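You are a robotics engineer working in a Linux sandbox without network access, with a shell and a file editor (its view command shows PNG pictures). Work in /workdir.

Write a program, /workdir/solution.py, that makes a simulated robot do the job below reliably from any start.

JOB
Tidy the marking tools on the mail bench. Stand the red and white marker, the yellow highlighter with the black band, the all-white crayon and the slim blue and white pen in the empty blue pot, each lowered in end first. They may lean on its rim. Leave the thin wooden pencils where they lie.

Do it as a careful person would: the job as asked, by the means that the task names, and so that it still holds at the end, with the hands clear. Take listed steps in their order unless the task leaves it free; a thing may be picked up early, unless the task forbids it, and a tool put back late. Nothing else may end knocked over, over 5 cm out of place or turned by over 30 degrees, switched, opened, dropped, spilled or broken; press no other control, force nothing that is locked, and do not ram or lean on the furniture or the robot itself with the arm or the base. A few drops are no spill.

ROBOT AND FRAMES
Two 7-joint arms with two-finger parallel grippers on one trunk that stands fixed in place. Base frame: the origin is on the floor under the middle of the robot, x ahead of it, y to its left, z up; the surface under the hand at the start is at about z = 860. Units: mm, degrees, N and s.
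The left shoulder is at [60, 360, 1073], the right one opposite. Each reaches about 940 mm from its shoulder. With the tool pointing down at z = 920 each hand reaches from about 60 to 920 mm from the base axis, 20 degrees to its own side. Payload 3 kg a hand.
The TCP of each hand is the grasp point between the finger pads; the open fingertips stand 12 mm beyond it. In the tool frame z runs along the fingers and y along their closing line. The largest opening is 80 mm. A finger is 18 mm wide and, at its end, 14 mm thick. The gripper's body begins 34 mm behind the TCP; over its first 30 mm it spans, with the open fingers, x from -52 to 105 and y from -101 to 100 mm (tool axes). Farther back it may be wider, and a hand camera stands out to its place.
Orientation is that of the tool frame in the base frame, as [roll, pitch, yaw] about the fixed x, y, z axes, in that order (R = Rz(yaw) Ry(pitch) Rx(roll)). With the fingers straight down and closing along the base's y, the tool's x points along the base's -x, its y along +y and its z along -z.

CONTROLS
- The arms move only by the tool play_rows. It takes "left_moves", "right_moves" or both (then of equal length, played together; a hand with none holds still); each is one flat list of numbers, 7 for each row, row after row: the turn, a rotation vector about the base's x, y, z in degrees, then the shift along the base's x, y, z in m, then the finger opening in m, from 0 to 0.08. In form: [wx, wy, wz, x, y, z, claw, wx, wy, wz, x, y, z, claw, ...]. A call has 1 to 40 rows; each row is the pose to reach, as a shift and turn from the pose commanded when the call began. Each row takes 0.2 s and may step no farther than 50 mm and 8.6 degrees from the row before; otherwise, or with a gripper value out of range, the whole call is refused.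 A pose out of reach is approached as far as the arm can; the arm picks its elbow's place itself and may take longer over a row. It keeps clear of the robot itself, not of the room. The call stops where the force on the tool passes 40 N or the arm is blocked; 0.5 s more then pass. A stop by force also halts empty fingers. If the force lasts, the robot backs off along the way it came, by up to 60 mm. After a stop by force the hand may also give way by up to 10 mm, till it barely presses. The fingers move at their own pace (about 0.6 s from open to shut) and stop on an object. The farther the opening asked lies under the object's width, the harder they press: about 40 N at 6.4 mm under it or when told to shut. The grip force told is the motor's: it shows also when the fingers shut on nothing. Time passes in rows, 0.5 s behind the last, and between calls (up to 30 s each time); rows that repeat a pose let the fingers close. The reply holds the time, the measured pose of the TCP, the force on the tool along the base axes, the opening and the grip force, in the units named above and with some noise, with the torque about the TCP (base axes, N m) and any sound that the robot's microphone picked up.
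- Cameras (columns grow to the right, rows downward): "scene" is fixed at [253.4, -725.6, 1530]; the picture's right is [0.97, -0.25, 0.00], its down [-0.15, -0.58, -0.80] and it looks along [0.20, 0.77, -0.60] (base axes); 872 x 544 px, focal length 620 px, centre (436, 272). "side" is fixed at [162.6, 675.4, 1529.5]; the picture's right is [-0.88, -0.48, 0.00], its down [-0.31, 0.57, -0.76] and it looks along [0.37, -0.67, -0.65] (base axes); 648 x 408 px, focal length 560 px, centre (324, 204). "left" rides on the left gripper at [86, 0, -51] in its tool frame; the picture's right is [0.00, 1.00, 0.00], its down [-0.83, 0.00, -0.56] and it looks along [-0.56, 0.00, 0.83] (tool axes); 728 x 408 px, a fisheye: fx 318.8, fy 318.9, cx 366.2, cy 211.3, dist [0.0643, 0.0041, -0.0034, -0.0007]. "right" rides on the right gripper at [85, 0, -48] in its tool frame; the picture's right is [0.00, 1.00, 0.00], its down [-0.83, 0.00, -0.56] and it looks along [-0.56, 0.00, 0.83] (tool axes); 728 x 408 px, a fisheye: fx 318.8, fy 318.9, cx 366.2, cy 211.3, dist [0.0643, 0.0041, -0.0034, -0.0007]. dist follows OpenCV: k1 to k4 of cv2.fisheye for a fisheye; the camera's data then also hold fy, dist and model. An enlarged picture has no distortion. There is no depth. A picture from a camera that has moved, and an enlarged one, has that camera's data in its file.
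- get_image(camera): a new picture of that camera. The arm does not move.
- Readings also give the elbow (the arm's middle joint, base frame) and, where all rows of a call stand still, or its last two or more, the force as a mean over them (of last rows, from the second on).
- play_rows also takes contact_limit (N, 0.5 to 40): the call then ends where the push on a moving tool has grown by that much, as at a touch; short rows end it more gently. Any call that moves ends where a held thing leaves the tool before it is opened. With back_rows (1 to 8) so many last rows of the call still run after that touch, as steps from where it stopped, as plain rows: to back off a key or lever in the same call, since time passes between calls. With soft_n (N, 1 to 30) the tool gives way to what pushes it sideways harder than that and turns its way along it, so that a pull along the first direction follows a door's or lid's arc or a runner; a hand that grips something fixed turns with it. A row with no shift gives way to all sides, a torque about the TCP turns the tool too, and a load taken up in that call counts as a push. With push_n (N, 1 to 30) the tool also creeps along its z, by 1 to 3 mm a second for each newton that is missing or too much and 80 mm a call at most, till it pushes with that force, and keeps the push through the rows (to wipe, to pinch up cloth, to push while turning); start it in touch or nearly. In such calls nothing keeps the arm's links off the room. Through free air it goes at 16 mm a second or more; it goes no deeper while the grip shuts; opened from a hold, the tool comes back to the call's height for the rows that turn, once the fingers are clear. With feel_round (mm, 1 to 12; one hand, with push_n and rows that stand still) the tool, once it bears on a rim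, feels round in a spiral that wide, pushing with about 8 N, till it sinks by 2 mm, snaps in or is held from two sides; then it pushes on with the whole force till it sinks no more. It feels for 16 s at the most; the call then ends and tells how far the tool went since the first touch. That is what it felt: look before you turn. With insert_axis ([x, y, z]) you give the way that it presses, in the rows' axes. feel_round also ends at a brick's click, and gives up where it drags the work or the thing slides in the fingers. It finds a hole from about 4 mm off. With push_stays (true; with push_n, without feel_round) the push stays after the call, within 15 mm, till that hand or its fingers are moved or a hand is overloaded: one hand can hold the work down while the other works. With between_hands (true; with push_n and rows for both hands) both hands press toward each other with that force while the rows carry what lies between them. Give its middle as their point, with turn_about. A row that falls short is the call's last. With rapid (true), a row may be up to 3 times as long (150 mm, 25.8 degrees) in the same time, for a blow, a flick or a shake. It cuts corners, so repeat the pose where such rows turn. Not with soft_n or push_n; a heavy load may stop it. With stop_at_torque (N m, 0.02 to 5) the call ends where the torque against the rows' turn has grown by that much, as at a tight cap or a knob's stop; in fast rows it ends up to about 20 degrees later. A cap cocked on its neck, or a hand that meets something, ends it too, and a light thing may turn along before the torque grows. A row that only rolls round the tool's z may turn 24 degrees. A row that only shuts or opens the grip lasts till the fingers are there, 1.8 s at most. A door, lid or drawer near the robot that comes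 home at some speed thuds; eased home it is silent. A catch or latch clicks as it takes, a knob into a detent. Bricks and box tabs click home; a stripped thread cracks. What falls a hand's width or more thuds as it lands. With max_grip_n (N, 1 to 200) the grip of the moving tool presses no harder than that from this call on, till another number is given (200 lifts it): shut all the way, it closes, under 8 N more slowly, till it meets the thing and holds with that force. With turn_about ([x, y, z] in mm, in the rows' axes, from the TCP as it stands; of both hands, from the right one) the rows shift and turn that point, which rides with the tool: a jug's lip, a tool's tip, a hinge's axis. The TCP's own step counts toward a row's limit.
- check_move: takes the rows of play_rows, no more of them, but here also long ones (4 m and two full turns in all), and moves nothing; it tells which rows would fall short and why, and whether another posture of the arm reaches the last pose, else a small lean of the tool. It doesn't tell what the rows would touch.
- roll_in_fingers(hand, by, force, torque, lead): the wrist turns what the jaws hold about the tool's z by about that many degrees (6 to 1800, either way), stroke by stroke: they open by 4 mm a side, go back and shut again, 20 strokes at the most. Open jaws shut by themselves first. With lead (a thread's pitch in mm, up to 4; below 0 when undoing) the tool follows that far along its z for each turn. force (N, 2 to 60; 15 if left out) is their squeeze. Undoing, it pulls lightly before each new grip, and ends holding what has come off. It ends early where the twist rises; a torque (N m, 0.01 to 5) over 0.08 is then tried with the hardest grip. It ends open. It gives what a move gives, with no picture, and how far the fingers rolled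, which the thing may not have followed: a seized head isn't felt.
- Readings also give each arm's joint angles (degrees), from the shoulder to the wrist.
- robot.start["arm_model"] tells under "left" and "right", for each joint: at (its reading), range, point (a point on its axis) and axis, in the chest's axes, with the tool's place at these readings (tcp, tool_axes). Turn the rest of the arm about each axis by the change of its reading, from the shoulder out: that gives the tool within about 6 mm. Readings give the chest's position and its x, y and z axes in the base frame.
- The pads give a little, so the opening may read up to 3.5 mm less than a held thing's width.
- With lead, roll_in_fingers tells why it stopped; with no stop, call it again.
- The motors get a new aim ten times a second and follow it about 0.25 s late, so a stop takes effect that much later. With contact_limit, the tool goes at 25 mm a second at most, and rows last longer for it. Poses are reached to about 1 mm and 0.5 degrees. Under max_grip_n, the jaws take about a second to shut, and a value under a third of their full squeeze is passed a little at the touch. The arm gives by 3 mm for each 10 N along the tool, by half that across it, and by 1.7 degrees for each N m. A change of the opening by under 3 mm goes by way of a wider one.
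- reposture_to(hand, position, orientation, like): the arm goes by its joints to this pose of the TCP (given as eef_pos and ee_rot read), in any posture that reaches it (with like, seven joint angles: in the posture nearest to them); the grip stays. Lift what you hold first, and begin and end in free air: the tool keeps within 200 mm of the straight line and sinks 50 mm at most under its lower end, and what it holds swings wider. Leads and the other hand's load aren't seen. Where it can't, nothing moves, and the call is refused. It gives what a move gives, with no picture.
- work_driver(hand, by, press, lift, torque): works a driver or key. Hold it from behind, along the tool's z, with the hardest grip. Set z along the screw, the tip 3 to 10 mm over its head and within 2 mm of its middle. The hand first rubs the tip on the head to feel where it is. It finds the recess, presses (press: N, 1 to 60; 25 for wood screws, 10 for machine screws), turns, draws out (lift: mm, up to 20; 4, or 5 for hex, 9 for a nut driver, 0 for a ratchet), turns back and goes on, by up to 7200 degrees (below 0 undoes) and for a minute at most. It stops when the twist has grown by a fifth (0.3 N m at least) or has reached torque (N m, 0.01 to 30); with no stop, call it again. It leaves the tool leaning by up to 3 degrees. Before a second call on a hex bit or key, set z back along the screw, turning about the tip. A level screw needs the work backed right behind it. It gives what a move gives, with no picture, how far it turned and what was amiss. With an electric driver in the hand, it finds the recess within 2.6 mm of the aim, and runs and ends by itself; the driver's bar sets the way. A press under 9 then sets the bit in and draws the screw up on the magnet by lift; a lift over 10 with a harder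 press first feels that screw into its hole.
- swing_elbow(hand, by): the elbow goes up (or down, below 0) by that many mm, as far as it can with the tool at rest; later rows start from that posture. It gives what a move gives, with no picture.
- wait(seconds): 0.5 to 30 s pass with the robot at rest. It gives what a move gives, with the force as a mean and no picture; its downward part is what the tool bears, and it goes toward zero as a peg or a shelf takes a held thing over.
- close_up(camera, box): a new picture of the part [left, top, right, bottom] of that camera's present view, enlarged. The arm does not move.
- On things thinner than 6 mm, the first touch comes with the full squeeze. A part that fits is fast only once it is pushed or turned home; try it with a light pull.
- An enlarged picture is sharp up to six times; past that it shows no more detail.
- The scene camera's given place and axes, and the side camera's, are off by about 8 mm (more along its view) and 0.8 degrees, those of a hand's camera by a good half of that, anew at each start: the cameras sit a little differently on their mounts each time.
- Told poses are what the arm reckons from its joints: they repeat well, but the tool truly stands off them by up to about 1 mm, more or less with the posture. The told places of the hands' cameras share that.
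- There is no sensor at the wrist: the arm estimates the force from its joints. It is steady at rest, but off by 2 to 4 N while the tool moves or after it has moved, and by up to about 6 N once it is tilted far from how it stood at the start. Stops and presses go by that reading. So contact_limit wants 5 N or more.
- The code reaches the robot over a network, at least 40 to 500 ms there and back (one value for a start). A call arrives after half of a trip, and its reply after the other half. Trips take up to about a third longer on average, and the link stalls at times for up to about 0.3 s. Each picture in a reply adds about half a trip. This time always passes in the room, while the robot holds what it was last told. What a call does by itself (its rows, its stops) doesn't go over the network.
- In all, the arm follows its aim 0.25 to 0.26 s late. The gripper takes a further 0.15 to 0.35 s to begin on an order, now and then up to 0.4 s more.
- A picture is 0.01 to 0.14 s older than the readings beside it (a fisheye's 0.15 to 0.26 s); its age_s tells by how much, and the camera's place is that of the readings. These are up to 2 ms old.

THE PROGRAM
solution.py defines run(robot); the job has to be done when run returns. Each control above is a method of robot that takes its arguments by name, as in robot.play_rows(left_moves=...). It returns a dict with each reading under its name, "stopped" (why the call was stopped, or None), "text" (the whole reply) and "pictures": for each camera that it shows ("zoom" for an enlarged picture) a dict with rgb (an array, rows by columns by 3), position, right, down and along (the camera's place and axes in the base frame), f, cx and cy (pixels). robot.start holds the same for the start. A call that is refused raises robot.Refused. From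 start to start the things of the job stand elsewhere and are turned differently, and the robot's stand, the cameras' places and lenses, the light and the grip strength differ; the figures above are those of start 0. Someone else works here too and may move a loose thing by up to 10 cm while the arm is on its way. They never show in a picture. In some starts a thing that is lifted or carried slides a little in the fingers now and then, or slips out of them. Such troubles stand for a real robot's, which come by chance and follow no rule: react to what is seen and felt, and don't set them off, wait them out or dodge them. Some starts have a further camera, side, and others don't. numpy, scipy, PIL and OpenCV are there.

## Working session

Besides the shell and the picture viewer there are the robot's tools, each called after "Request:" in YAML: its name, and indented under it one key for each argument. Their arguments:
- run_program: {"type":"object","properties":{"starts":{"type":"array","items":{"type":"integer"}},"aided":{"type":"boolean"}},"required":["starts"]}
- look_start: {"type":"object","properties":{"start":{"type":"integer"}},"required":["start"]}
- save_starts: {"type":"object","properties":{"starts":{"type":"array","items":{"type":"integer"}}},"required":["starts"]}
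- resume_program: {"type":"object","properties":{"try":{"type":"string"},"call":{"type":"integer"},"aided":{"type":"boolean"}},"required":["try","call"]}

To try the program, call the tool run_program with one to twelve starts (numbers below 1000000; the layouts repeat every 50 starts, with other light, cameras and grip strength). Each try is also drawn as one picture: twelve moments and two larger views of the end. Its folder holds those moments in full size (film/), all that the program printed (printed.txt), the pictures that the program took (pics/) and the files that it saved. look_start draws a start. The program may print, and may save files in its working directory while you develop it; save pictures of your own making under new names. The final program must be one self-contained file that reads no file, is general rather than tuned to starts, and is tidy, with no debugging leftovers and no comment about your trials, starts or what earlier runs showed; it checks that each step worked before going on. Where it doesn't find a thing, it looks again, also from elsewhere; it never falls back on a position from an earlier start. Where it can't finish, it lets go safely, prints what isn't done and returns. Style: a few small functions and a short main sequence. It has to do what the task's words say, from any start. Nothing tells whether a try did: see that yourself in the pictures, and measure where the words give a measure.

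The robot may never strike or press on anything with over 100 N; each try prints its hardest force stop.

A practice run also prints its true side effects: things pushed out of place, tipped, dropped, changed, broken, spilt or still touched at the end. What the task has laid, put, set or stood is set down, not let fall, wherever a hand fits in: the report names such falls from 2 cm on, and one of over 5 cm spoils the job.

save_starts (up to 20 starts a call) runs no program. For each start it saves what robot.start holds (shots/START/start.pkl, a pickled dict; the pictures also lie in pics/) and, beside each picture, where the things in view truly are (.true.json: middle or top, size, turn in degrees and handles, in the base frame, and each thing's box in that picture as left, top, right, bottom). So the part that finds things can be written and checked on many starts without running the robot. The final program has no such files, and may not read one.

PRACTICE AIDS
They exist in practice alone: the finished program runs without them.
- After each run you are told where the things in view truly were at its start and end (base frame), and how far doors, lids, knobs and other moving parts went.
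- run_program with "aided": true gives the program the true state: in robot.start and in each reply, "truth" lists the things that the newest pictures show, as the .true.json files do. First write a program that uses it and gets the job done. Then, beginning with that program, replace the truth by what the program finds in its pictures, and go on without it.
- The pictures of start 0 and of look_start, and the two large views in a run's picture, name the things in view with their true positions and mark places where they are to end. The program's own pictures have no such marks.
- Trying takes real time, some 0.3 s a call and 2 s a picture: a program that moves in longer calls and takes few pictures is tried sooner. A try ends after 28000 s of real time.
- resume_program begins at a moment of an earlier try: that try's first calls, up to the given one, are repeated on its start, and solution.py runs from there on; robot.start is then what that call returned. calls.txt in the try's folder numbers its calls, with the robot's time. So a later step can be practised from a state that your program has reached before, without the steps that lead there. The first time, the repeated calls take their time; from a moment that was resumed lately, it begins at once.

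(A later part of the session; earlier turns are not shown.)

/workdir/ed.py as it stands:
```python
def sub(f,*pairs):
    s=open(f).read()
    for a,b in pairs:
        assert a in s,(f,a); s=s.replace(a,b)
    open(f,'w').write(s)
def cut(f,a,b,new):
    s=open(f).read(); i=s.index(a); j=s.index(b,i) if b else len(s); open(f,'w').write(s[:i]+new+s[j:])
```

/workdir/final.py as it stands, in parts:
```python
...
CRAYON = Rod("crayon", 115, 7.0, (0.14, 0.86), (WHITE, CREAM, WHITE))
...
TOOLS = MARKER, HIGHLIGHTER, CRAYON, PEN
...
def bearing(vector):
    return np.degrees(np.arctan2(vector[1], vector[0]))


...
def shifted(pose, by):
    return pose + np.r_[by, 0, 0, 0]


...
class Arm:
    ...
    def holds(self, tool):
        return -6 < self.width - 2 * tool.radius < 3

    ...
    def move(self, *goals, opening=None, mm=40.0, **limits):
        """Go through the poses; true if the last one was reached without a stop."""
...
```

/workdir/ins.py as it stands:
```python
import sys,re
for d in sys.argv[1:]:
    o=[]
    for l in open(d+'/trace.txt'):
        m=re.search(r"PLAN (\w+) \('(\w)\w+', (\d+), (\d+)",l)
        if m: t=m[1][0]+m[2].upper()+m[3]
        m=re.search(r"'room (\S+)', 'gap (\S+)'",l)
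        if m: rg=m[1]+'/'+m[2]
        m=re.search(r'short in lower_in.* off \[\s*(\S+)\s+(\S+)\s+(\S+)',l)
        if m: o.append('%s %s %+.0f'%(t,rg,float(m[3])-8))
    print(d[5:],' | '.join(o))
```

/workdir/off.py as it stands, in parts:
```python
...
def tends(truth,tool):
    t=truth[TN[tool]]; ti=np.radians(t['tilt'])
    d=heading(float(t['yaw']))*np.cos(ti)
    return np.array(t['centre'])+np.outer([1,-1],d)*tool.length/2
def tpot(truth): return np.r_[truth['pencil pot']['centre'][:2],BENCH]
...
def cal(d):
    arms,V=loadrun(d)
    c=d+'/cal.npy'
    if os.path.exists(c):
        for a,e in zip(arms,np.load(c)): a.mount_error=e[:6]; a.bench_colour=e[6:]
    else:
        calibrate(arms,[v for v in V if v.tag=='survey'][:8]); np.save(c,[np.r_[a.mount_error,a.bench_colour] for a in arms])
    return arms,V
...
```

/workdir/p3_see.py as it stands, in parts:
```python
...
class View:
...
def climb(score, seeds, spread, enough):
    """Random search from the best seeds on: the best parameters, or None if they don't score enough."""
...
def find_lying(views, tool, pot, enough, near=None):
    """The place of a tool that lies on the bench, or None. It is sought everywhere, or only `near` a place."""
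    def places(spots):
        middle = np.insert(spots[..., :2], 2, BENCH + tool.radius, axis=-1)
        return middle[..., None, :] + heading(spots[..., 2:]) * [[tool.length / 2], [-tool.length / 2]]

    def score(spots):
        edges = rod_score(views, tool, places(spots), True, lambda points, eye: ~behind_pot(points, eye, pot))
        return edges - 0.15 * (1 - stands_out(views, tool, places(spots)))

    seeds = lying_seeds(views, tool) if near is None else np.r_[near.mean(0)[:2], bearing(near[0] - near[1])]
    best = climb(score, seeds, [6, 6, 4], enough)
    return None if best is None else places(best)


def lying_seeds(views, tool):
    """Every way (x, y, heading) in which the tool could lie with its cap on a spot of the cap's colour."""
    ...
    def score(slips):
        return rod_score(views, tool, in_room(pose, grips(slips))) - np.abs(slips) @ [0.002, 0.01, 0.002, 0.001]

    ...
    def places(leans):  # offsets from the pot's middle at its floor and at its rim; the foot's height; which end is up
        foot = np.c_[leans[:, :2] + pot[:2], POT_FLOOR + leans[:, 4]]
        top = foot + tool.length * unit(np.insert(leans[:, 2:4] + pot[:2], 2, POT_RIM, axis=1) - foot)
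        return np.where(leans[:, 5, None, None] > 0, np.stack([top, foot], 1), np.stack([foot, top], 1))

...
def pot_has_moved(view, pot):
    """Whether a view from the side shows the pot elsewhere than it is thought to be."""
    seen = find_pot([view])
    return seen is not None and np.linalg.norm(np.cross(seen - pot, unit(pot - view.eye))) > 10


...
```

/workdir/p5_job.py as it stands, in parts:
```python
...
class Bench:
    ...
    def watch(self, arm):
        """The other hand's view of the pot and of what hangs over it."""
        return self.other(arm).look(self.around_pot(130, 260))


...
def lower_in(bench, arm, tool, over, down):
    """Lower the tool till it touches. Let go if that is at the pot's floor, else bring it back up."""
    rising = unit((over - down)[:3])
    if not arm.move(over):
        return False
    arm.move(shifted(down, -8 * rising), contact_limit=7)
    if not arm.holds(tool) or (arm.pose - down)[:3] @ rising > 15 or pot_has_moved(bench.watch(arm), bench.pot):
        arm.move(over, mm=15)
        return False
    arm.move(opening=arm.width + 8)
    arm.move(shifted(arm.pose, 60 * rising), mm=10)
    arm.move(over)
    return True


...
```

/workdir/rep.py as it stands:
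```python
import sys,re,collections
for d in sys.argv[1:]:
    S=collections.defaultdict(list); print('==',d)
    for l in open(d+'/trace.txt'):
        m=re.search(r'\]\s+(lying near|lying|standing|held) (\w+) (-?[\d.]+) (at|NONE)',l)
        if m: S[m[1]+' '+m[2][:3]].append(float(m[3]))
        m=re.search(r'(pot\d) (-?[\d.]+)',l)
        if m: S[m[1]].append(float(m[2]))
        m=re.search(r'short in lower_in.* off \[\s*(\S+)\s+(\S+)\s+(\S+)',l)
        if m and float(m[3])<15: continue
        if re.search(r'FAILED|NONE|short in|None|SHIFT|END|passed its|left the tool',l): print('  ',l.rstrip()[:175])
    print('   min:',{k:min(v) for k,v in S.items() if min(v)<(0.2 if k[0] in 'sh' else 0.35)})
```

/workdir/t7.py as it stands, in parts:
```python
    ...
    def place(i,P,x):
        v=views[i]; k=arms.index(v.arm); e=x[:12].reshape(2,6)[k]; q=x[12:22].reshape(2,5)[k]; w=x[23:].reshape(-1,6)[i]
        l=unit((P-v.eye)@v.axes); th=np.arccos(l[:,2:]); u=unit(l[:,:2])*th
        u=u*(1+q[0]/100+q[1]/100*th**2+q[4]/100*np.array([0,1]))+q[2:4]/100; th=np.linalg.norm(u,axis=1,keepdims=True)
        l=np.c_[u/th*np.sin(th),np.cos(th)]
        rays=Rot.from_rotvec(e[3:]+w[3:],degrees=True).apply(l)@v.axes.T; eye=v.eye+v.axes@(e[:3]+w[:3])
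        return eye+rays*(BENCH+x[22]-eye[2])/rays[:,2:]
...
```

Request:
run_program:
  starts: [57,55,59,60,67,68]
  aided: true

```text
start 57: the program ran to its end; ended at 442 s after 180 calls; force stops 0; side effects: none; picture: runs/011_start57/film.png
truly, at the start (base frame, mm): marker middle [273.0, -68.0, 868.0], turned 73.0 degrees; pencil pot middle [318.0, 109.0, 905.0], turned -154.0 degrees; highlighter middle [417.0, -359.0, 867.0], turned -113.0 degrees; lumber crayon middle [494.0, 34.0, 867.0], turned -44.0 degrees; pen middle [449.0, 294.0, 864.0], turned 138.0 degrees; hole punch lever middle [828.0, 230.0, 1051.0], turned to -0.0 degrees (shut 0.0, open 36.0); sign in a laminating pouch middle [570.0, 185.0, 860.0], turned 178.0 degrees; sign in a laminating pouch middle [570.0, 325.0, 861.0], turned -179.0 degrees; heavy stapler lever middle [808.0, 23.0, 1043.0], turned to -0.0 degrees (shut 0.0, open 24.0); sample parcel middle [550.0, -330.0, 895.0], turned -88.0 degrees; laminator power switch middle [774.0, 480.0, 952.0], turned to -12.0 degrees (shut -12.0, open 12.0); hole punch middle [808.0, 230.0, 901.0], turned -90.0 degrees; punch pins middle [890.0, 230.0, 923.0], slid to 0.0 (shut -1.0, open 14.0); staple driver middle [841.0, 23.0, 937.0], slid to 0.0 (shut -1.0, open 13.0); postal scale tare key middle [629.0, -385.0, 888.0], slid to -0.0 (shut 0.0, open 3.0)
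truly, at the end (base frame, mm): marker middle [307.0, 94.0, 931.0], turned -76.0 degrees; pencil pot middle [318.0, 109.0, 905.0], turned -154.0 degrees; highlighter middle [319.0, 118.0, 927.0], turned 93.0 degrees; lumber crayon middle [336.0, 107.0, 922.0], turned -153.0 degrees; pen middle [299.0, 109.0, 927.0], turned 62.0 degrees; sample parcel middle [550.0, -330.0, 895.0], turned -88.0 degrees; bid middle [375.0, 670.0, 862.0], turned -176.0 degrees; sealed letter middle [557.0, -623.0, 870.0], turned -88.0 degrees; sealed letter middle [557.0, -619.0, 866.0], turned -90.0 degrees; postal scale tare key middle [629.0, -385.0, 888.0], slid to -0.0 (shut 0.0, open 3.0); sealed letter middle [557.0, -615.0, 862.0], turned -92.0 degrees; sign in a laminating pouch middle [570.0, 325.0, 861.0], turned -179.0 degrees
truly, parts that move: hole punch lever turns from 0 (shut) to 36 (open) degrees: -0 at the start, -0 to -0 on the way, -0 at the end; heavy stapler lever turns from 0 (shut) to 24 (open) degrees: -0 at the start, -0 to -0 on the way, -0 at the end; laminator power switch turns from -12 (shut) to 12 (open) degrees: -12 at the start, -12 to -12 on the way, -12 at the end; punch pins slides from -1 (shut) to 14 (open) mm: 0 at the start, 0 to 0 on the way, 0 at the end; staple driver slides from -1 (shut) to 13 (open) mm: 0 at the start, 0 to 0 on the way, 0 at the end; postal scale tare key slides from 0 (shut) to 3 (open) mm: -0 at the start, -0 to -0 on the way, -0 at the end; postage meter clear key slides from 0 (shut) to 3 (open) mm: -0 at the start, -0 to -0 on the way, -0 at the end; postage meter zero key slides from 0 (shut) to 3 (open) mm: -0 at the start, -0 to -0 on the way, -0 at the end

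start 55: the program ran to its end; ended at 567 s after 227 calls; force stops 0; side effects: none; picture: runs/011_start55/film.png
truly, at the start (base frame, mm): marker middle [339.0, -200.0, 868.0], turned 94.0 degrees; pencil pot middle [347.0, 136.0, 905.0], turned 151.0 degrees; highlighter middle [359.0, -353.0, 867.0], turned 58.0 degrees; lumber crayon middle [542.0, 80.0, 867.0], turned 98.0 degrees; pen middle [458.0, 303.0, 864.0], turned -40.0 degrees; sample parcel middle [600.0, -280.0, 895.0], turned -88.0 degrees; sign in a laminating pouch middle [620.0, 235.0, 860.0], turned 178.0 degrees; postal scale tare key middle [679.0, -335.0, 888.0], slid to -0.0 (shut 0.0, open 3.0); hole punch lever middle [878.0, 280.0, 1051.0], turned to -0.0 degrees (shut 0.0, open 36.0); postal scale middle [772.0, -280.0, 882.0], turned -90.0 degrees; heavy stapler lever middle [858.0, 73.0, 1043.0], turned to -0.0 degrees (shut 0.0, open 24.0); postage meter clear key middle [819.0, -437.0, 978.0], slid to -0.0 (shut 0.0, open 3.0); sign in a laminating pouch middle [620.0, 375.0, 861.0], turned -179.0 degrees; postage meter seven key middle [846.0, -437.0, 978.0], slid to -0.0 (shut 0.0, open 3.0); postage meter zero key middle [819.0, -464.0, 978.0], slid to -0.0 (shut 0.0, open 3.0); postage meter four key middle [873.0, -437.0, 978.0], slid to -0.0 (shut 0.0, open 3.0)
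truly, at the end (base frame, mm): marker middle [344.0, 119.0, 931.0], turned -55.0 degrees; pencil pot middle [347.0, 136.0, 905.0], turned 151.0 degrees; highlighter middle [362.0, 142.0, 930.0], turned 58.0 degrees; lumber crayon middle [344.0, 153.0, 921.0], turned -160.0 degrees; pen middle [324.0, 146.0, 932.0], turned -133.0 degrees; sealed letter middle [607.0, -573.0, 870.0], turned -88.0 degrees; sealed letter middle [607.0, -569.0, 866.0], turned -90.0 degrees; sealed letter middle [607.0, -565.0, 862.0], turned -92.0 degrees; contract middle [425.0, -710.0, 862.0], turned 177.0 degrees; sample parcel middle [600.0, -280.0, 895.0], turned -88.0 degrees; bid middle [425.0, 720.0, 862.0], turned -176.0 degrees
truly, parts that move: postal scale tare key slides from 0 (shut) to 3 (open) mm: -0 at the start, -0 to -0 on the way, -0 at the end; hole punch lever turns from 0 (shut) to 36 (open) degrees: -0 at the start, -0 to -0 on the way, -0 at the end; heavy stapler lever turns from 0 (shut) to 24 (open) degrees: -0 at the start, -0 to -0 on the way, -0 at the end; postage meter clear key slides from 0 (shut) to 3 (open) mm: -0 at the start, -0 to -0 on the way, -0 at the end; postage meter seven key slides from 0 (shut) to 3 (open) mm: -0 at the start, -0 to -0 on the way, -0 at the end; postage meter zero key slides from 0 (shut) to 3 (open) mm: -0 at the start, -0 to -0 on the way, -0 at the end; postage meter four key slides from 0 (shut) to 3 (open) mm: -0 at the start, -0 to -0 on the way, -0 at the end; staple driver slides from -1 (shut) to 13 (open) mm: 0 at the start, 0 to 0 on the way, 0 at the end

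start 59: the program ran to its end; ended at 467 s after 180 calls; force stops 0; side effects: none; picture: runs/011_start59/film.png
truly, at the start (base frame, mm): marker middle [340.0, -320.0, 868.0], turned -148.0 degrees; pencil pot middle [363.0, -83.0, 905.0], turned -95.0 degrees; highlighter middle [384.0, -228.0, 867.0], turned -154.0 degrees; lumber crayon middle [459.0, 160.0, 867.0], turned -119.0 degrees; pen middle [284.0, 45.0, 864.0], turned -89.0 degrees; sample parcel middle [550.0, -330.0, 895.0], turned -88.0 degrees; postal scale tare key middle [629.0, -385.0, 888.0], slid to -0.0 (shut 0.0, open 3.0); heavy stapler lever middle [808.0, 23.0, 1043.0], turned to -0.0 degrees (shut 0.0, open 24.0); hole punch lever middle [828.0, 230.0, 1051.0], turned to -0.0 degrees (shut 0.0, open 36.0); postage meter clear key middle [769.0, -487.0, 978.0], slid to -0.0 (shut 0.0, open 3.0); postal scale middle [722.0, -330.0, 882.0], turned -90.0 degrees; postage meter zero key middle [769.0, -514.0, 978.0], slid to -0.0 (shut 0.0, open 3.0); postage meter seven key middle [796.0, -487.0, 978.0], slid to -0.0 (shut 0.0, open 3.0); postage meter enter key middle [769.0, -541.0, 978.0], slid to -0.0 (shut 0.0, open 3.0); postage meter eight key middle [796.0, -514.0, 978.0], slid to -0.0 (shut 0.0, open 3.0); postage meter four key middle [823.0, -487.0, 978.0], slid to -0.0 (shut 0.0, open 3.0)
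truly, at the end (base frame, mm): marker middle [367.0, -101.0, 931.0], turned 152.0 degrees; pencil pot middle [363.0, -83.0, 905.0], turned -95.0 degrees; highlighter middle [380.0, -92.0, 931.0], turned -2.0 degrees; lumber crayon middle [367.0, -66.0, 921.0], turned 76.0 degrees; pen middle [340.0, -80.0, 931.0], turned 22.0 degrees; sample parcel middle [550.0, -330.0, 895.0], turned -88.0 degrees; bid middle [375.0, 670.0, 862.0], turned -176.0 degrees; sealed letter middle [557.0, -623.0, 870.0], turned -88.0 degrees; sealed letter middle [557.0, -619.0, 866.0], turned -90.0 degrees; postal scale tare key middle [629.0, -385.0, 888.0], slid to -0.0 (shut 0.0, open 3.0); sealed letter middle [557.0, -615.0, 862.0], turned -92.0 degrees; sign in a laminating pouch middle [570.0, 325.0, 861.0], turned -179.0 degrees
truly, parts that move: postal scale tare key slides from 0 (shut) to 3 (open) mm: -0 at the start, -0 to -0 on the way, -0 at the end; heavy stapler lever turns from 0 (shut) to 24 (open) degrees: -0 at the start, -0 to -0 on the way, -0 at the end; hole punch lever turns from 0 (shut) to 36 (open) degrees: -0 at the start, -0 to -0 on the way, -0 at the end; postage meter clear key slides from 0 (shut) to 3 (open) mm: -0 at the start, -0 to -0 on the way, -0 at the end; postage meter zero key slides from 0 (shut) to 3 (open) mm: -0 at the start, -0 to -0 on the way, -0 at the end; postage meter seven key slides from 0 (shut) to 3 (open) mm: -0 at the start, -0 to -0 on the way, -0 at the end; postage meter enter key slides from 0 (shut) to 3 (open) mm: -0 at the start, -0 to -0 on the way, -0 at the end; postage meter eight key slides from 0 (shut) to 3 (open) mm: -0 at the start, -0 to -0 on the way, -0 at the end

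start 60: the program ran to its end; ended at 572 s after 236 calls; force stops 0; side effects: none; picture: runs/011_start60/film.png
truly, at the start (base frame, mm): marker middle [431.0, -292.0, 868.0], turned 65.0 degrees; pencil pot middle [471.0, 105.0, 905.0], turned -97.0 degrees; highlighter middle [329.0, -297.0, 867.0], turned 47.0 degrees; lumber crayon middle [372.0, -51.0, 867.0], turned 23.0 degrees; pen middle [329.0, 355.0, 864.0], turned 42.0 degrees; sample parcel middle [550.0, -280.0, 895.0], turned -88.0 degrees; postal scale tare key middle [629.0, -335.0, 888.0], slid to -0.0 (shut 0.0, open 3.0); hole punch lever middle [827.0, 280.0, 1051.0], turned to -0.0 degrees (shut 0.0, open 36.0); heavy stapler lever middle [808.0, 73.0, 1043.0], turned to -0.0 degrees (shut 0.0, open 24.0); sign in a laminating pouch middle [570.0, 235.0, 860.0], turned 178.0 degrees; postal scale middle [723.0, -280.0, 882.0], turned -90.0 degrees; postage meter clear key middle [769.0, -437.0, 978.0], slid to -0.0 (shut 0.0, open 3.0); postage meter zero key middle [769.0, -464.0, 978.0], slid to -0.0 (shut 0.0, open 3.0); postage meter seven key middle [796.0, -437.0, 978.0], slid to -0.0 (shut 0.0, open 3.0); sign in a laminating pouch middle [570.0, 375.0, 861.0], turned -179.0 degrees
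truly, at the end (base frame, mm): marker middle [453.0, 93.0, 932.0], turned 100.0 degrees; pencil pot middle [471.0, 105.0, 905.0], turned -97.0 degrees; highlighter middle [478.0, 94.0, 931.0], turned -71.0 degrees; lumber crayon middle [488.0, 109.0, 921.0], turned 125.0 degrees; pen middle [449.0, 113.0, 930.0], turned -161.0 degrees; sealed letter middle [557.0, -573.0, 870.0], turned -88.0 degrees; sealed letter middle [557.0, -569.0, 866.0], turned -90.0 degrees; sealed letter middle [557.0, -565.0, 862.0], turned -92.0 degrees; sample parcel middle [550.0, -280.0, 895.0], turned -88.0 degrees; sign in a laminating pouch middle [570.0, 375.0, 861.0], turned -179.0 degrees; contract middle [375.0, -710.0, 862.0], turned 177.0 degrees; postal scale tare key middle [629.0, -335.0, 888.0], slid to -0.0 (shut 0.0, open 3.0); bid middle [375.0, 720.0, 862.0], turned -176.0 degrees; postage meter power switch middle [758.0, -555.0, 979.0], turned to 12.0 degrees (shut -12.0, open 12.0)
truly, parts that move: postal scale tare key slides from 0 (shut) to 3 (open) mm: -0 at the start, -0 to -0 on the way, -0 at the end; hole punch lever turns from 0 (shut) to 36 (open) degrees: -0 at the start, -0 to -0 on the way, -0 at the end; heavy stapler lever turns from 0 (shut) to 24 (open) degrees: -0 at the start, -0 to -0 on the way, -0 at the end; postage meter clear key slides from 0 (shut) to 3 (open) mm: -0 at the start, -0 to -0 on the way, -0 at the end; postage meter zero key slides from 0 (shut) to 3 (open) mm: -0 at the start, -0 to -0 on the way, -0 at the end; postage meter seven key slides from 0 (shut) to 3 (open) mm: -0 at the start, -0 to -0 on the way, -0 at the end; postage meter power switch turns from -12 (shut) to 12 (open) degrees: 12 at the start, 12 to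 12 on the way, 12 at the end; laminator power switch turns from -12 (shut) to 12 (open) degrees: -12 at the start, -12 to -12 on the way, -12 at the end

start 67: the program ran to its end; ended at 590 s after 229 calls; force stops 0; side effects: none; picture: runs/011_start67/film.png
truly, at the start (base frame, mm): marker middle [360.0, -90.0, 868.0], turned 29.0 degrees; pencil pot middle [426.0, 34.0, 905.0], turned -88.0 degrees; highlighter middle [365.0, -332.0, 867.0], turned 113.0 degrees; lumber crayon middle [436.0, 142.0, 867.0], turned 179.0 degrees; pen middle [328.0, 452.0, 864.0], turned 126.0 degrees; sample parcel middle [550.0, -280.0, 895.0], turned -88.0 degrees; postal scale tare key middle [629.0, -335.0, 888.0], slid to -0.0 (shut 0.0, open 3.0); hole punch lever middle [828.0, 280.0, 1051.0], turned to -0.0 degrees (shut 0.0, open 36.0); postal scale middle [722.0, -280.0, 882.0], turned -90.0 degrees; sign in a laminating pouch middle [570.0, 235.0, 860.0], turned 178.0 degrees; heavy stapler lever middle [808.0, 73.0, 1043.0], turned to -0.0 degrees (shut 0.0, open 24.0); sign in a laminating pouch middle [570.0, 375.0, 861.0], turned -179.0 degrees; postage meter clear key middle [769.0, -437.0, 978.0], slid to -0.0 (shut 0.0, open 3.0); postage meter zero key middle [769.0, -464.0, 978.0], slid to -0.0 (shut 0.0, open 3.0); postage meter seven key middle [796.0, -437.0, 978.0], slid to -0.0 (shut 0.0, open 3.0)
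truly, at the end (base frame, mm): marker middle [410.0, 24.0, 932.0], turned 94.0 degrees; pencil pot middle [426.0, 34.0, 905.0], turned -88.0 degrees; highlighter middle [439.0, 19.0, 931.0], turned 143.0 degrees; lumber crayon middle [440.0, 45.0, 921.0], turned 135.0 degrees; pen middle [403.0, 39.0, 931.0], turned 47.0 degrees; sealed letter middle [557.0, -573.0, 870.0], turned -88.0 degrees; sealed letter middle [557.0, -569.0, 866.0], turned -90.0 degrees; sealed letter middle [557.0, -565.0, 862.0], turned -92.0 degrees; sample parcel middle [550.0, -280.0, 895.0], turned -88.0 degrees; sign in a laminating pouch middle [570.0, 375.0, 861.0], turned -179.0 degrees; contract middle [375.0, -710.0, 862.0], turned 177.0 degrees; postal scale tare key middle [629.0, -335.0, 888.0], slid to -0.0 (shut 0.0, open 3.0); bid middle [375.0, 720.0, 862.0], turned -176.0 degrees; postage meter power switch middle [758.0, -555.0, 979.0], turned to 12.0 degrees (shut -12.0, open 12.0)
truly, parts that move: postal scale tare key slides from 0 (shut) to 3 (open) mm: -0 at the start, -0 to -0 on the way, -0 at the end; hole punch lever turns from 0 (shut) to 36 (open) degrees: -0 at the start, -0 to -0 on the way, -0 at the end; heavy stapler lever turns from 0 (shut) to 24 (open) degrees: -0 at the start, -0 to -0 on the way, -0 at the end; postage meter clear key slides from 0 (shut) to 3 (open) mm: -0 at the start, -0 to -0 on the way, -0 at the end; postage meter zero key slides from 0 (shut) to 3 (open) mm: -0 at the start, -0 to -0 on the way, -0 at the end; postage meter seven key slides from 0 (shut) to 3 (open) mm: -0 at the start, -0 to -0 on the way, -0 at the end; postage meter power switch turns from -12 (shut) to 12 (open) degrees: 12 at the start, 12 to 12 on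 the way, 12 at the end; laminator power switch turns from -12 (shut) to 12 (open) degrees: -12 at the start, -12 to -12 on the way, -12 at the end

start 68: the program ran to its end; ended at 534 s after 238 calls; force stops 0; side effects: none; picture: runs/011_start68/film.png
truly, at the start (base frame, mm): marker middle [409.0, -91.0, 868.0], turned 170.0 degrees; pencil pot middle [453.0, 138.0, 905.0], turned 166.0 degrees; highlighter middle [441.0, -308.0, 867.0], turned -86.0 degrees; lumber crayon middle [312.0, 44.0, 867.0], turned -80.0 degrees; pen middle [447.0, 406.0, 864.0], turned -72.0 degrees; sample parcel middle [550.0, -280.0, 895.0], turned -88.0 degrees; postal scale tare key middle [629.0, -335.0, 888.0], slid to -0.0 (shut 0.0, open 3.0); sign in a laminating pouch middle [570.0, 235.0, 860.0], turned 178.0 degrees; postal scale middle [722.0, -280.0, 882.0], turned -90.0 degrees; hole punch lever middle [828.0, 280.0, 1051.0], turned to -0.0 degrees (shut 0.0, open 36.0); sign in a laminating pouch middle [570.0, 375.0, 861.0], turned -179.0 degrees; postage meter clear key middle [769.0, -437.0, 978.0], slid to -0.0 (shut 0.0, open 3.0); heavy stapler lever middle [808.0, 73.0, 1043.0], turned to -0.0 degrees (shut 0.0, open 24.0); postage meter zero key middle [769.0, -464.0, 978.0], slid to -0.0 (shut 0.0, open 3.0); postage meter seven key middle [796.0, -437.0, 978.0], slid to -0.0 (shut 0.0, open 3.0)
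truly, at the end (base frame, mm): marker middle [434.0, 137.0, 931.0], turned 157.0 degrees; pencil pot middle [453.0, 138.0, 905.0], turned 166.0 degrees; highlighter middle [470.0, 130.0, 932.0], turned 174.0 degrees; lumber crayon middle [462.0, 156.0, 921.0], turned 93.0 degrees; pen middle [441.0, 157.0, 931.0], turned 120.0 degrees; sealed letter middle [557.0, -573.0, 870.0], turned -88.0 degrees; sealed letter middle [557.0, -569.0, 866.0], turned -90.0 degrees; sealed letter middle [557.0, -565.0, 862.0], turned -92.0 degrees; sample parcel middle [550.0, -280.0, 895.0], turned -88.0 degrees; sign in a laminating pouch middle [570.0, 375.0, 861.0], turned -179.0 degrees; contract middle [375.0, -710.0, 862.0], turned 177.0 degrees; postal scale tare key middle [629.0, -335.0, 888.0], slid to -0.0 (shut 0.0, open 3.0); postage meter power switch middle [758.0, -555.0, 979.0], turned to 12.0 degrees (shut -12.0, open 12.0); bid middle [375.0, 720.0, 862.0], turned -176.0 degrees
truly, parts that move: postal scale tare key slides from 0 (shut) to 3 (open) mm: -0 at the start, -0 to -0 on the way, -0 at the end; hole punch lever turns from 0 (shut) to 36 (open) degrees: -0 at the start, -0 to -0 on the way, -0 at the end; postage meter clear key slides from 0 (shut) to 3 (open) mm: -0 at the start, -0 to -0 on the way, -0 at the end; heavy stapler lever turns from 0 (shut) to 24 (open) degrees: -0 at the start, -0 to -0 on the way, -0 at the end; postage meter zero key slides from 0 (shut) to 3 (open) mm: -0 at the start, -0 to -0 on the way, -0 at the end; postage meter seven key slides from 0 (shut) to 3 (open) mm: -0 at the start, -0 to -0 on the way, -0 at the end; postage meter power switch turns from -12 (shut) to 12 (open) degrees: 12 at the start, 12 to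 12 on the way, 12 at the end; laminator power switch turns from -12 (shut) to 12 (open) degrees: -12 at the start, -12 to -12 on the way, -12 at the end
```

```bash
cd /workdir; python3 rep.py runs/011_*; python3 ins.py runs/011_*; cat runs/011_*/printed.txt
```

```text
== runs/011_start55
   [44 119s]   lying near marker 0.01 NONE [ 341.3 -188.4   94.5]
   [44 119s]   pick FAILED w 34.4
   [48 128s] tidy marker FAILED
   [227 567s] END cpu 110
   min: {'pot1': 0.3, 'lying near mar': 0.01, 'lying near cra': 0.25, 'standing cra': 0.16}
== runs/011_start57
   [180 442s] END cpu 77
   min: {'pot4': 0.33, 'lying near cra': 0.08}
== runs/011_start59
   [180 466s] END cpu 78
   min: {'pot1': 0.32, 'lying near hig': 0.34, 'standing hig': 0.18, 'lying near cra': 0.16, 'held cra': 0.1, 'standing cra': 0.18}
== runs/011_start60
   [85 216s]       stop: stopped in row 8 (right hand): the held thing left the tool; the commanded pose is now the measured one []
   [85 216s]       move fell short in pick right [ 385.7 -259.9 1066.7  180.1  -36.6  226.3] off [-1.9  0.9 -8.3  0.   0.6  0.2] [-19.3 -18.8  41.3 133.6  -4.9  93.2 -28.3] w 0.0
   [85 216s]   pick FAILED w 0.0
   [89 224s] tidy highlighter FAILED
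   [131 330s]   pot1 0.07 NONE
   [236 572s] END cpu 106
   min: {'lying cra': 0.32, 'pot1': 0.07, 'standing mar': 0.16, 'standing hig': 0.18, 'lying near cra': 0.24, 'held cra': 0.16, 'standing cra': 0.19}
== runs/011_start67
   [44 125s]   pick FAILED w 33.8
   [48 135s] tidy marker FAILED
   [229 590s] END cpu 109
   min: {'pot1': 0.3, 'lying near mar': 0.05, 'lying near cra': 0.26, 'held cra': 0.19, 'lying near pen': 0.33}
== runs/011_start68
   [86 205s]       stop: stopped in row 15 (right hand): the held thing left the tool; the commanded pose is now the measured one ['heard: thud']
   [86 205s]       move fell short in check_grip right [ 444.1 -161.9 1104.8  185.1   -4.7  178. ] off [   4.7 -259.9  -37.2   -6.7  -53.3 -110.6] [-18.9 -24.1  41.9 130.8  13.3 
   [93 216s] tidy highlighter FAILED
   [238 534s] END cpu 104
   min: {'lying cra': 0.29, 'lying near cra': 0.23, 'held cra': 0.18, 'standing cra': 0.18, 'lying near pen': 0.28}
011_start55 mR45 19.6/6.5 +2 | hR45 7.8/6.6 +3 | cR37 2.2/6.1 +2 | pR45 13.3/0.2 +2
011_start57 mR29 14.4/6.5 +1 | hR45 6.8/3.5 +3 | cR20 3.9/0.3 -4 | pL37 9.4/2.2 +1
011_start59 mR29 15.0/6.5 +2 | hL10 6.2/6.7 +3 | cL45 5.1/6.7 +4 | pL37 4.0/-0.1 +1
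011_start60 mR45 12.2/6.5 +1 | hL29 6.9/6.6 +4 | cL45 4.1/3.5 +1 | pL45 9.9/3.6 +2
011_start67 mL45 16.9/6.5 +1 | hR45 6.3/6.0 +1 | cL37 5.0/5.1 +1 | pL45 7.3/2.7 +0
011_start68 mL45 15.8/6.5 +2 | hL20 5.5/6.7 +2 | cL29 2.4/3.5 +4 | pL45 3.7/3.4 +2
```

View /workdir/runs/011_start57/film.png

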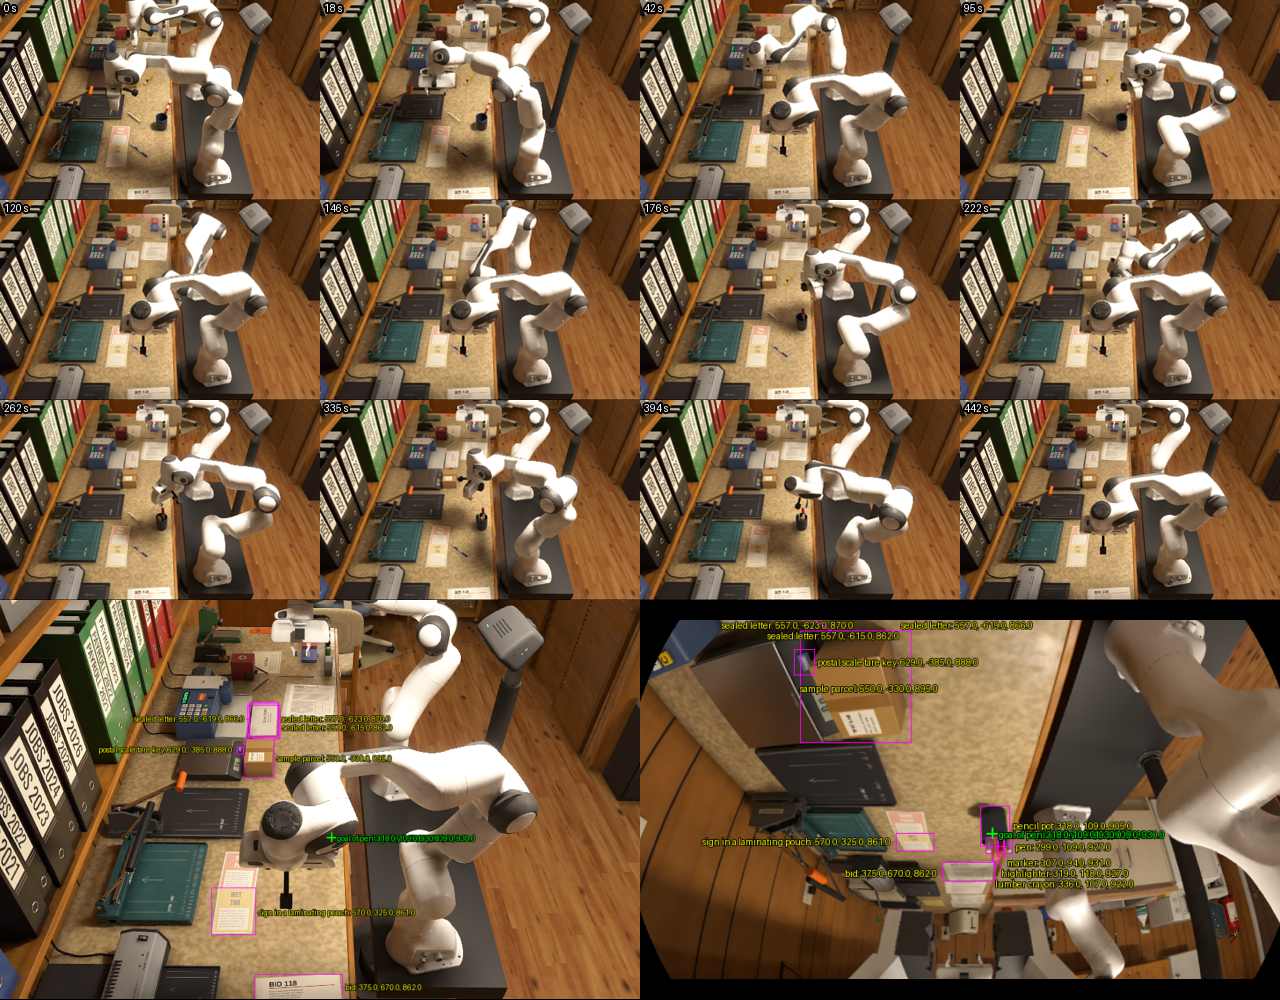

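```bash
cd /workdir && for s in 55 67; do grep -n -B7 -A10 "pick FAILED" runs/011_start$s/trace.txt | cut -c1-170; done; grep "near cra" runs/011_start57/trace.txt; grep -B6 -A3 "pot1 0.07" runs/011_start60/trace.txt | cut -c1-170
```

```text
6-[27 52s]   lying crayon 0.38 at [541.2  81.6 867. ] err [-0.8  1.6  0. ]
7-[27 52s]   lying pen 0.56 at [458.1 302.6 864.5] err [ 0.1 -0.4  0.5]
8-[38 100s]   pot4 0.87 at [347.4 136.2] err [0.4 0.2]
9-[39 100s] PLAN marker ('right', 29, 20, array([ 335., -150.,  876.,  180.,  -29.,  274.]), array([337., 114., 979., 176.,  69., 277.]))
10-[41 112s]   pot1 0.68 at [347.5 136.3] err [0.5 0.3]
11-[42 112s]   lying near marker 0.56 at [ 337.9 -199.8  868. ] err [-1.1  0.2  0. ]
12-[44 119s]   lying near marker 0.01 NONE [ 341.3 -188.4   94.5]
13:[44 119s]   pick FAILED w 34.4
14-[48 128s] tidy marker FAILED
15-[75 179s]   parcel at [ 598. -280.] err [-2.  0.] front err -2
16-[75 179s]   pot8 0.87 at [347.8 136.4] err [0.8 0.4]
17-[75 179s]   lying marker 0.46 at [ 336.8 -130.6  868. ] err [-0.2  0.4  0. ]
18-[75 179s]   lying highlighter 0.51 at [ 359.1 -352.7  867.5] err [0.1 0.3 0.5]
19-[75 179s]   lying crayon 0.41 at [541.8  81.5 867. ] err [-0.2  1.5  0. ]
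20-[75 179s]   lying pen 0.56 at [458.4 302.4 864.5] err [ 0.4 -0.6  0.5]
21-[86 226s]   pot4 0.87 at [347.2 136.1] err [0.2 0.1]
22-[87 226s] PLAN marker ('right', 45, 12, array([334., -73., 876., 180., -45., 272.]), array([337., 113., 987., 178.,  53., 278.]))
23-[89 238s]   pot1 0.72 at [347.7 136. ] err [0.7 0. ]
6-[27 54s]   lying crayon 0.39 at [433.6 140.2 867. ] err [-2.4 -1.8  0. ]
7-[27 54s]   lying pen 0.5 at [326.2 451.2 864.5] err [-1.8 -0.8  0.5]
8-[38 104s]   pot4 0.78 at [424.9  33.1] err [-1.1 -0.9]
9-[39 104s] PLAN marker ('left', 29, 20, array([ 316., -113.,  876.,  180.,  -29.,   29.]), array([415.,  26., 981., 187.,  54.,  86.]))
10-[41 117s]   pot1 0.78 at [424.1  33. ] err [-1.9 -1. ]
11-[42 117s]   lying near marker 0.56 at [359.2 -91.7 868. ] err [-0.8 -1.7  0. ]
12-[44 125s]   lying near marker 0.05 at [ 383.6 -104.2  868. ] err [-52.4 -30.2   0. ]
13:[44 125s]   pick FAILED w 33.8
14-[48 135s] tidy marker FAILED
15-[75 188s]   parcel at [ 548. -278.] err [-2.  2.] front err -2
16-[75 188s]   pot8 0.92 at [425.2  34.1] err [-0.8  0.1]
17-[75 188s]   lying marker 0.51 at [435.2 -73.8 868. ] err [-0.8  0.2  0. ]
18-[75 188s]   lying highlighter 0.5 at [ 364.7 -330.8  867.5] err [-0.3  1.2  0.5]
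19-[75 188s]   lying crayon 0.4 at [433.5 140.7 867. ] err [-2.5 -1.3  0. ]
20-[75 188s]   lying pen 0.56 at [326.5 451.3 864.5] err [-1.5 -0.7  0.5]
21-[86 237s]   pot4 0.8 at [424.9  33.3] err [-1.1 -0.7]
22-[87 237s] PLAN marker ('left', 45, 20, array([392., -98., 876., 180., -45.,  29.]), array([415.,  26., 981., 185.,  38.,  83.]))
23-[89 250s]   pot1 0.68 at [424.5  32.9] err [-1.5 -1.1]
[114 283s]   lying near crayon 0.29 at [493.9  32.  867. ] err [-0.1 -2.   0. ]
[116 291s]   lying near crayon 0.17 at [492.6  32.2 867. ] err [-1.4 -1.8  0. ]
[118 296s]   lying near crayon 0.08 at [491.9  31.9 867. ] err [-2.1 -2.1  0. ]
[116 273s]   lying highlighter 0.5 at [ 344.3 -289.7  867.5] err [0.3 0.3 0.5]
[116 273s]   lying crayon 0.35 at [370.5 -51.2 867. ] err [-1.5 -0.2  0. ]
[116 273s]   lying pen 0.56 at [327.6 354.4 864.5] err [-1.4 -0.6  0.5]
[127 314s]   pot4 0.68 at [469.5 104.2] err [-1.5 -0.8]
[127 314s]   standing marker 0.26 at [452.   91.7 932.2] err [-1.  -1.3  0.2] [-19.3  -2.6 -17.  -15.1   1.5  -1. ]
[128 314s] PLAN highlighter ('left', 29, 20, array([ 378., -254.,  876.,  180.,  -29.,  227.]), array([488., 102., 980., 195.,  62.,  94.]))
[131 330s]   pot1 0.07 NONE
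[132 330s]   lying near highlighter 0.6 at [ 344.1 -288.8  867.5] err [0.1 1.2 0.5]
[134 338s]   lying near highlighter 0.55 at [ 343.7 -289.   867.5] err [-0.3  1.   0.5]
[136 342s]   lying near highlighter 0.51 at [ 343.6 -287.9  867.5] err [-0.4  2.1  0.5]
```

```bash
cd /workdir && grep -H " held " runs/00[789]_*/trace.txt runs/011_*/trace.txt | python3 -c "
import sys,re
n=0
for l in sys.stdin:
    m=re.search(r'runs/(\S+)/.*held (\w+) (\S+) .*err (\[.*?\]) \[(.*)\]',l)
    if not m: 
        if 'stop' not in l: print(l[:150])
        continue
    v=list(map(float,m[5].split())); n+=1
    if abs(v[3])>3 or abs(v[0])>3 or abs(v[2])>3: print(m[1],m[2],m[3],m[4],v)
print(n)"; grep -H "left the tool" runs/00[789]_*/trace.txt runs/011_*/trace.txt -A1 | grep short | cut -c1-140
```

```text
007_start1 marker 0.33 [ 0.3 -4.   2.4] [-0.6, -0.2, 4.0, -0.4]
007_start6 pen 0.4 [-1.9 -1.4  1.2] [-1.7, 0.6, 3.4, 0.4]
007_start8 crayon 0.19 [-1.4  2.4 -0. ] [3.6, -0.2, -0.6, -0.1]
008_start19 crayon 0.19 [-1.1 -1.8  0. ] [-0.2, 0.8, 5.1, 1.1]
008_start3 highlighter 0.38 [0.  1.2 1.6] [0.3, 0.0, -3.3, 1.9]
008_start3 crayon 0.27 [-0.7 -0.5  1.6] [0.8, -0.1, -0.1, 5.4]
009_start50 crayon 0.14 [-0.9 -1.4  3.4] [-3.8, -0.3, 0.1, 4.8]
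009_start54 highlighter 0.38 [ 1.1 -6.3 -0.9] [1.1, -0.0, -1.2, -4.9]
009_start54 pen 0.4 [-0.7 -0.4  0.1] [0.7, 1.1, 3.8, 7.2]
009_start57 highlighter 0.36 [-0.2 -2.3 -1.3] [-0.9, 0.2, 1.1, -3.6]
009_start62 highlighter 0.4 [-1.3 -1.9 -0.7] [-1.3, -0.3, 3.6, -0.3]
009_start63 highlighter 0.27 [-0.9  2.6  3. ] [-2.0, -0.7, 3.9, 0.1]
009_start63 crayon 0.17 [ 0.8  7.2 -3.8] [5.7, 1.6, 0.7, -2.1]
009_start63 pen 0.43 [-0.9  1.6  0. ] [3.7, 0.7, 6.1, 26.5]
009_start64 pen 0.46 [-3.1 -2.1  0.6] [-2.4, -0.5, 3.4, -0.1]
011_start57 crayon 0.21 [ 1.6 -3.  -4.9] [4.3, 1.0, 0.2, -3.2]
011_start59 crayon 0.1 [ 0.2 -3.   3.1] [-5.3, -1.5, 3.0, 0.6]
011_start60 highlighter 0.4 [-0.7 -1.2  1.4] [0.9, -1.1, 0.2, 5.2]
011_start60 pen 0.47 [-0.8  1.   1.1] [-0.1, -1.0, -2.0, 4.6]
011_start68 crayon 0.18 [-0.7 -1.2  3.6] [-4.4, -0.4, 2.4, 0.6]
011_start68 pen 0.46 [-0.7  1.7  1.2] [1.3, 0.2, 0.3, 4.6]
89
runs/007_start6/trace.txt-[156 410s]       move fell short in pick left [ 500.5  158.5 1074.7  180.   -19.6  162.3] off [-1.2 -0.3 -0.3  0. 
runs/007_start8/trace.txt-[86 182s]       move fell short in stand right [ 489.6 -289.1 1096.8  182.7   -6.3  300.6] off [ -56.4 -145.4  -32
runs/007_start8/trace.txt-[255 555s]       move fell short in pick left [ 449.   236.9 1075.3  180.   -44.5  174.7] off [ 0.  -0.1  0.3  0. 
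runs/007_start8/trace.txt-[306 676s]       move fell short in pick right [ 385.4  272.2 1074.8  180.   -45.   349.5] off [ 0.4  0.  -0.2  0.
runs/008_start3/trace.txt-[197 464s]       move fell short in pick left [ 669.1  194.1 1076.2  180.   -44.6  109.9] off [ 0.2 -0.1  1.2  0. 
runs/009_start63/trace.txt-[83 231s]       move fell short in pick right [ 426.1 -161.5 1074.2  179.9  -36.9  244.6] off [-0.5 -0.2 -0.8  0.
runs/009_start63/trace.txt-[138 387s]       move fell short in stand right [ 455.6 -156.3 1086.5  177.5  -25.7  122.7] off [ -84.6 -191.3  -
runs/009_start64/trace.txt-[48 116s]       move fell short in pick right [ 548.8 -164.7 1075.5  179.8  -19.5  274.9] off [-0.9  0.3  0.5  0.
runs/009_start64/trace.txt-[189 459s]       move fell short in stand right [ 483.3 -235.1 1094.9  176.3  -10.1  301.8] off [ -71.5 -181.4  -
runs/009_start64/trace.txt-[279 657s]       move fell short in pick left [ 445.3  170.4 1052.2  180.1  -45.    92.8] off [-11.1  -0.4 -22.8 
runs/011_start60/trace.txt-[85 216s]       move fell short in pick right [ 385.7 -259.9 1066.7  180.1  -36.6  226.3] off [-1.9  0.9 -8.3  0.
runs/011_start68/trace.txt-[86 205s]       move fell short in check_grip right [ 444.1 -161.9 1104.8  185.1   -4.7  178. ] off [   4.7 -259.
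```

```bash
cd /workdir && cat off.py; for t in t20 t21; do echo "--- $t"; cat $t.py; done; nproc
```

```text
# offline harness
import json,glob,pickle,re,os,time,sys,types
src=''.join(open(f).read() for f in ['p1_head.py','p2_arm.py','p3_see.py','p4_plan.py','p5_job.py'])
open('_all.py','w').write(src)
from _all import *
import _all
TN={MARKER:'marker',HIGHLIGHTER:'highlighter',CRAYON:'lumber crayon',PEN:'pen'}
class FakeArm:
    def __init__(s,name): s.name=name; s.side=1 if name=='left' else -1; s.mount_error=np.zeros(6); s.bench_colour=np.zeros(3)
def loadrun(d):
    L=json.load(open(d+'/log.json'))
    fs=sorted(f for f in glob.glob(d+'/pics/*.png') if not os.path.basename(f).startswith('000_'))
    arms={n:FakeArm(n) for n in('left','right')}
    out=[]
    for l,f in zip(L,fs):
        p=json.load(open(f[:-4]+'.json')); p['rgb']=cv2.imread(f)[...,::-1].copy()
        a=arms[l['arm']]
        a.pose=np.array(l['poses'][a.name] if 'poses' in l else l['pose']); a.width=l['widths'][a.name] if 'widths' in l else l['width']
        v=View(a,p); v.tag=l['tag']; v.truth=l['truth']; v.log=l; v.file=f; v.pose=a.pose
        out.append(v)
    return list(arms.values()),out
def tends(truth,tool):
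    t=truth[TN[tool]]; ti=np.radians(t['tilt'])
    d=heading(float(t['yaw']))*np.cos(ti)
    return np.array(t['centre'])+np.outer([1,-1],d)*tool.length/2
def tpot(truth): return np.r_[truth['pencil pot']['centre'][:2],BENCH]
RUNS=[f'runs/004_start{s}' for s in(1,4,5,6,7,8,9,10)]
def cal(d):
    arms,V=loadrun(d)
    c=d+'/cal.npy'
    if os.path.exists(c):
        for a,e in zip(arms,np.load(c)): a.mount_error=e[:6]; a.bench_colour=e[6:]
    else:
        calibrate(arms,[v for v in V if v.tag=='survey'][:8]); np.save(c,[np.r_[a.mount_error,a.bench_colour] for a in arms])
    return arms,V
np.set_printoptions(precision=2,suppress=True,linewidth=200)

def draw(v,items,pot=None,size=None):
    im=v.picture['rgb'].copy()
    for tool,e in items:
        P,*_=outline(tool,e[None],v.eye)
        for p in v.pixels(P[0]): cv2.circle(im,tuple(int(x) for x in p.clip(-9999,9999).round()),2,{MARKER:(255,0,255),HIGHLIGHTER:(0,255,255),CRAYON:(0,255,0),PEN:(255,128,0)}[tool],-1)
    if pot is not None:
        for p in v.pixels(pot+UP*90+36*heading(np.arange(0.,360,10))): cv2.circle(im,tuple(int(x) for x in p.clip(-9999,9999).round()),2,(255,255,255),-1)
    if size:
        k=size/max(im.shape); im=cv2.resize(im,None,fx=k,fy=k,interpolation=cv2.INTER_AREA); o=np.zeros((size,size,3),np.uint8); o[:im.shape[0],:im.shape[1]]=im[:size,:size]; im=o
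    return im
def sheet(ims,cols,f='/tmp/m.png'):
    ims=list(ims)+[np.zeros_like(ims[0])]*(-len(ims)%cols)
    cv2.imwrite(f,np.vstack([np.hstack(ims[k:k+cols]) for k in range(0,len(ims),cols)])[...,::-1])
--- t20
from t19 import *
import collections,_all
cl=_all.climb; S={}
def climb2(score,seeds,spread,enough):
    b=cl(score,seeds,spread,-9); S['s']=float(score(b[None])[0]); return b
_all.climb=climb2
N={t.name:t for t in TOOLS}; res=collections.defaultdict(list)
for d in sys.argv[1:]:
    arms,V=cal(d)
    for v in V:
        if v.tag.startswith('pick'):
            t=N[v.tag.split()[1]]; e=tends(v.truth,t)
            if e[0,2]>880 or np.linalg.norm((e-v.pose[:3])[:,:2],axis=1).min()>35: continue
            rs=[]
            for ee in (e,e[::-1]): p=find_lying([v],t,tpot(v.truth),0,near=ee); rs.append((S['s'],p))
            s,p=max(rs,key=lambda x:x[0]); res[t.name].append((round(s,2),round(float(stands_out([v],t,p[None])[0]),2),round(float(np.linalg.norm(p.mean(0)-e.mean(0))),1)))
for k,r in res.items(): print(k,len(r),sorted(r)[:5],'maxerr',max(x[2] for x in r))
--- t21
from t19 import *
import _all
cl=_all.climb; S={}
def climb2(score,seeds,spread,enough):
    b=cl(score,seeds,spread,-9); S['s']=float(score(b[None])[0]); return b
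_all.climb=climb2
for d in sys.argv[1:]:
    arms,V=cal(d); out=[]
    for v in V:
        if v.tag=='pick crayon':
            e=tends(v.truth,CRAYON); side=np.cross(unit(e[1]-e[0]),UP); r=[]
            for k in (0,-45,45):
                p=find_lying([v],CRAYON,tpot(v.truth),0,near=e+k*side); r.append(round(S['s'],2) if np.abs(p-e-k*side).max()<12 else None)
            out.append(r)
    print(d,out)
2
```

```bash
cd /workdir && cat > e10.py <<'EOF'
from ed import *
sub('p3_see.py',
 ("""    seeds = lying_seeds(views, tool) if near is None else np.r_[near.mean(0)[:2], bearing(near[0] - near[1])]
    best = climb(score, seeds, [6, 6, 4], enough)
    return None if best is None else places(best)
""","""    best = climb(score, lying_seeds(views, tool) if near is None else seeds_in_line(near), [6, 6, 4], enough)
    return None if best is None else places(best)


def seeds_in_line(ends):
    middles = ends.mean(0) + np.outer(np.linspace(-0.8, 0.8, 17), ends[0] - ends[1])
    return np.insert(middles[:, :2], 2, bearing(ends[0] - ends[1]), axis=1)
"""),
 ("It is sought everywhere, or only `near` a place.","It is sought everywhere, or in line with `near`."))
sub('p5_job.py',
("""    arm.move(shifted(down, -8 * rising), contact_limit=7)
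    if not arm.holds(tool) or (arm.pose - down)[:3] @ rising > 15 or pot_has_moved(bench.watch(arm), bench.pot):
""","""    touched = not arm.move(shifted(down, -14 * rising), contact_limit=7)
    on_floor = touched and arm.holds(tool) and (arm.pose - down)[:3] @ rising < 15
    if not on_floor or pot_has_moved(bench.watch(arm), bench.pot):
"""))
sub('ins.py',("float(m[3])-8","float(m[3])-14"))
sub('rep.py',("float(m[3])<15","float(m[3])<21"))
EOF
python3 e10.py && sh mk.sh && cat > t23.py <<'EOF'
from t19 import *
import collections,_all
cl=_all.climb; S={}
def climb2(score,seeds,spread,enough):
    b=cl(score,seeds,spread,-9); S['s']=float(score(b[None])[0]); return b
_all.climb=climb2
N={t.name:t for t in TOOLS}; res=collections.defaultdict(list)
for d in sys.argv[1:]:
    arms,V=cal(d)
    for v in V:
        if v.tag.startswith('pick'):
            t=N[v.tag.split()[1]]; e=tends(v.truth,t)
            if e[0,2]>880 or np.linalg.norm((e-v.pose[:3])[:,:2],axis=1).min()>35: continue
            rs=[]
            for ee in (e,e[::-1])[:1 if t is CRAYON else 2]: p=find_lying([v],t,tpot(v.truth),0,near=ee); rs.append((S['s'],p))
            s,p=max(rs,key=lambda x:x[0]); err=round(float(np.linalg.norm(p.mean(0)-e.mean(0))),1); res[t.name].append((round(s,2),err))
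            if err>5: print(d,v.file,t.name,s,err)
for k,r in res.items(): print(k,len(r),sorted(r)[:5],'maxerr',max(x[1] for x in r))
EOF
(python3 t23.py runs/009_* > o0.txt 2>&1 &  python3 t23.py runs/011_* runs/008_* > o1.txt 2>&1; wait); cat o0.txt o1.txt
```

```text
831 final.py
Still running in the background as job /tmp/bash_jobs.1000/80bf0bfd33bc (pid 4419).
```

```bash
cd /workdir && cat o0.txt o1.txt
```

```text
marker 35 [(0.37, 2.3), (0.4, 0.6), (0.41, 1.1), (0.43, 0.6), (0.43, 0.8)] maxerr 2.3
highlighter 39 [(0.34, 1.0), (0.35, 3.5), (0.38, 3.0), (0.39, 2.9), (0.41, 0.8)] maxerr 3.6
crayon 33 [(0.09, 4.1), (0.1, 0.9), (0.15, 1.8), (0.16, 3.1), (0.21, 2.1)] maxerr 4.1
pen 36 [(0.28, 1.9), (0.34, 0.5), (0.48, 2.8), (0.49, 2.0), (0.5, 1.7)] maxerr 2.8
```

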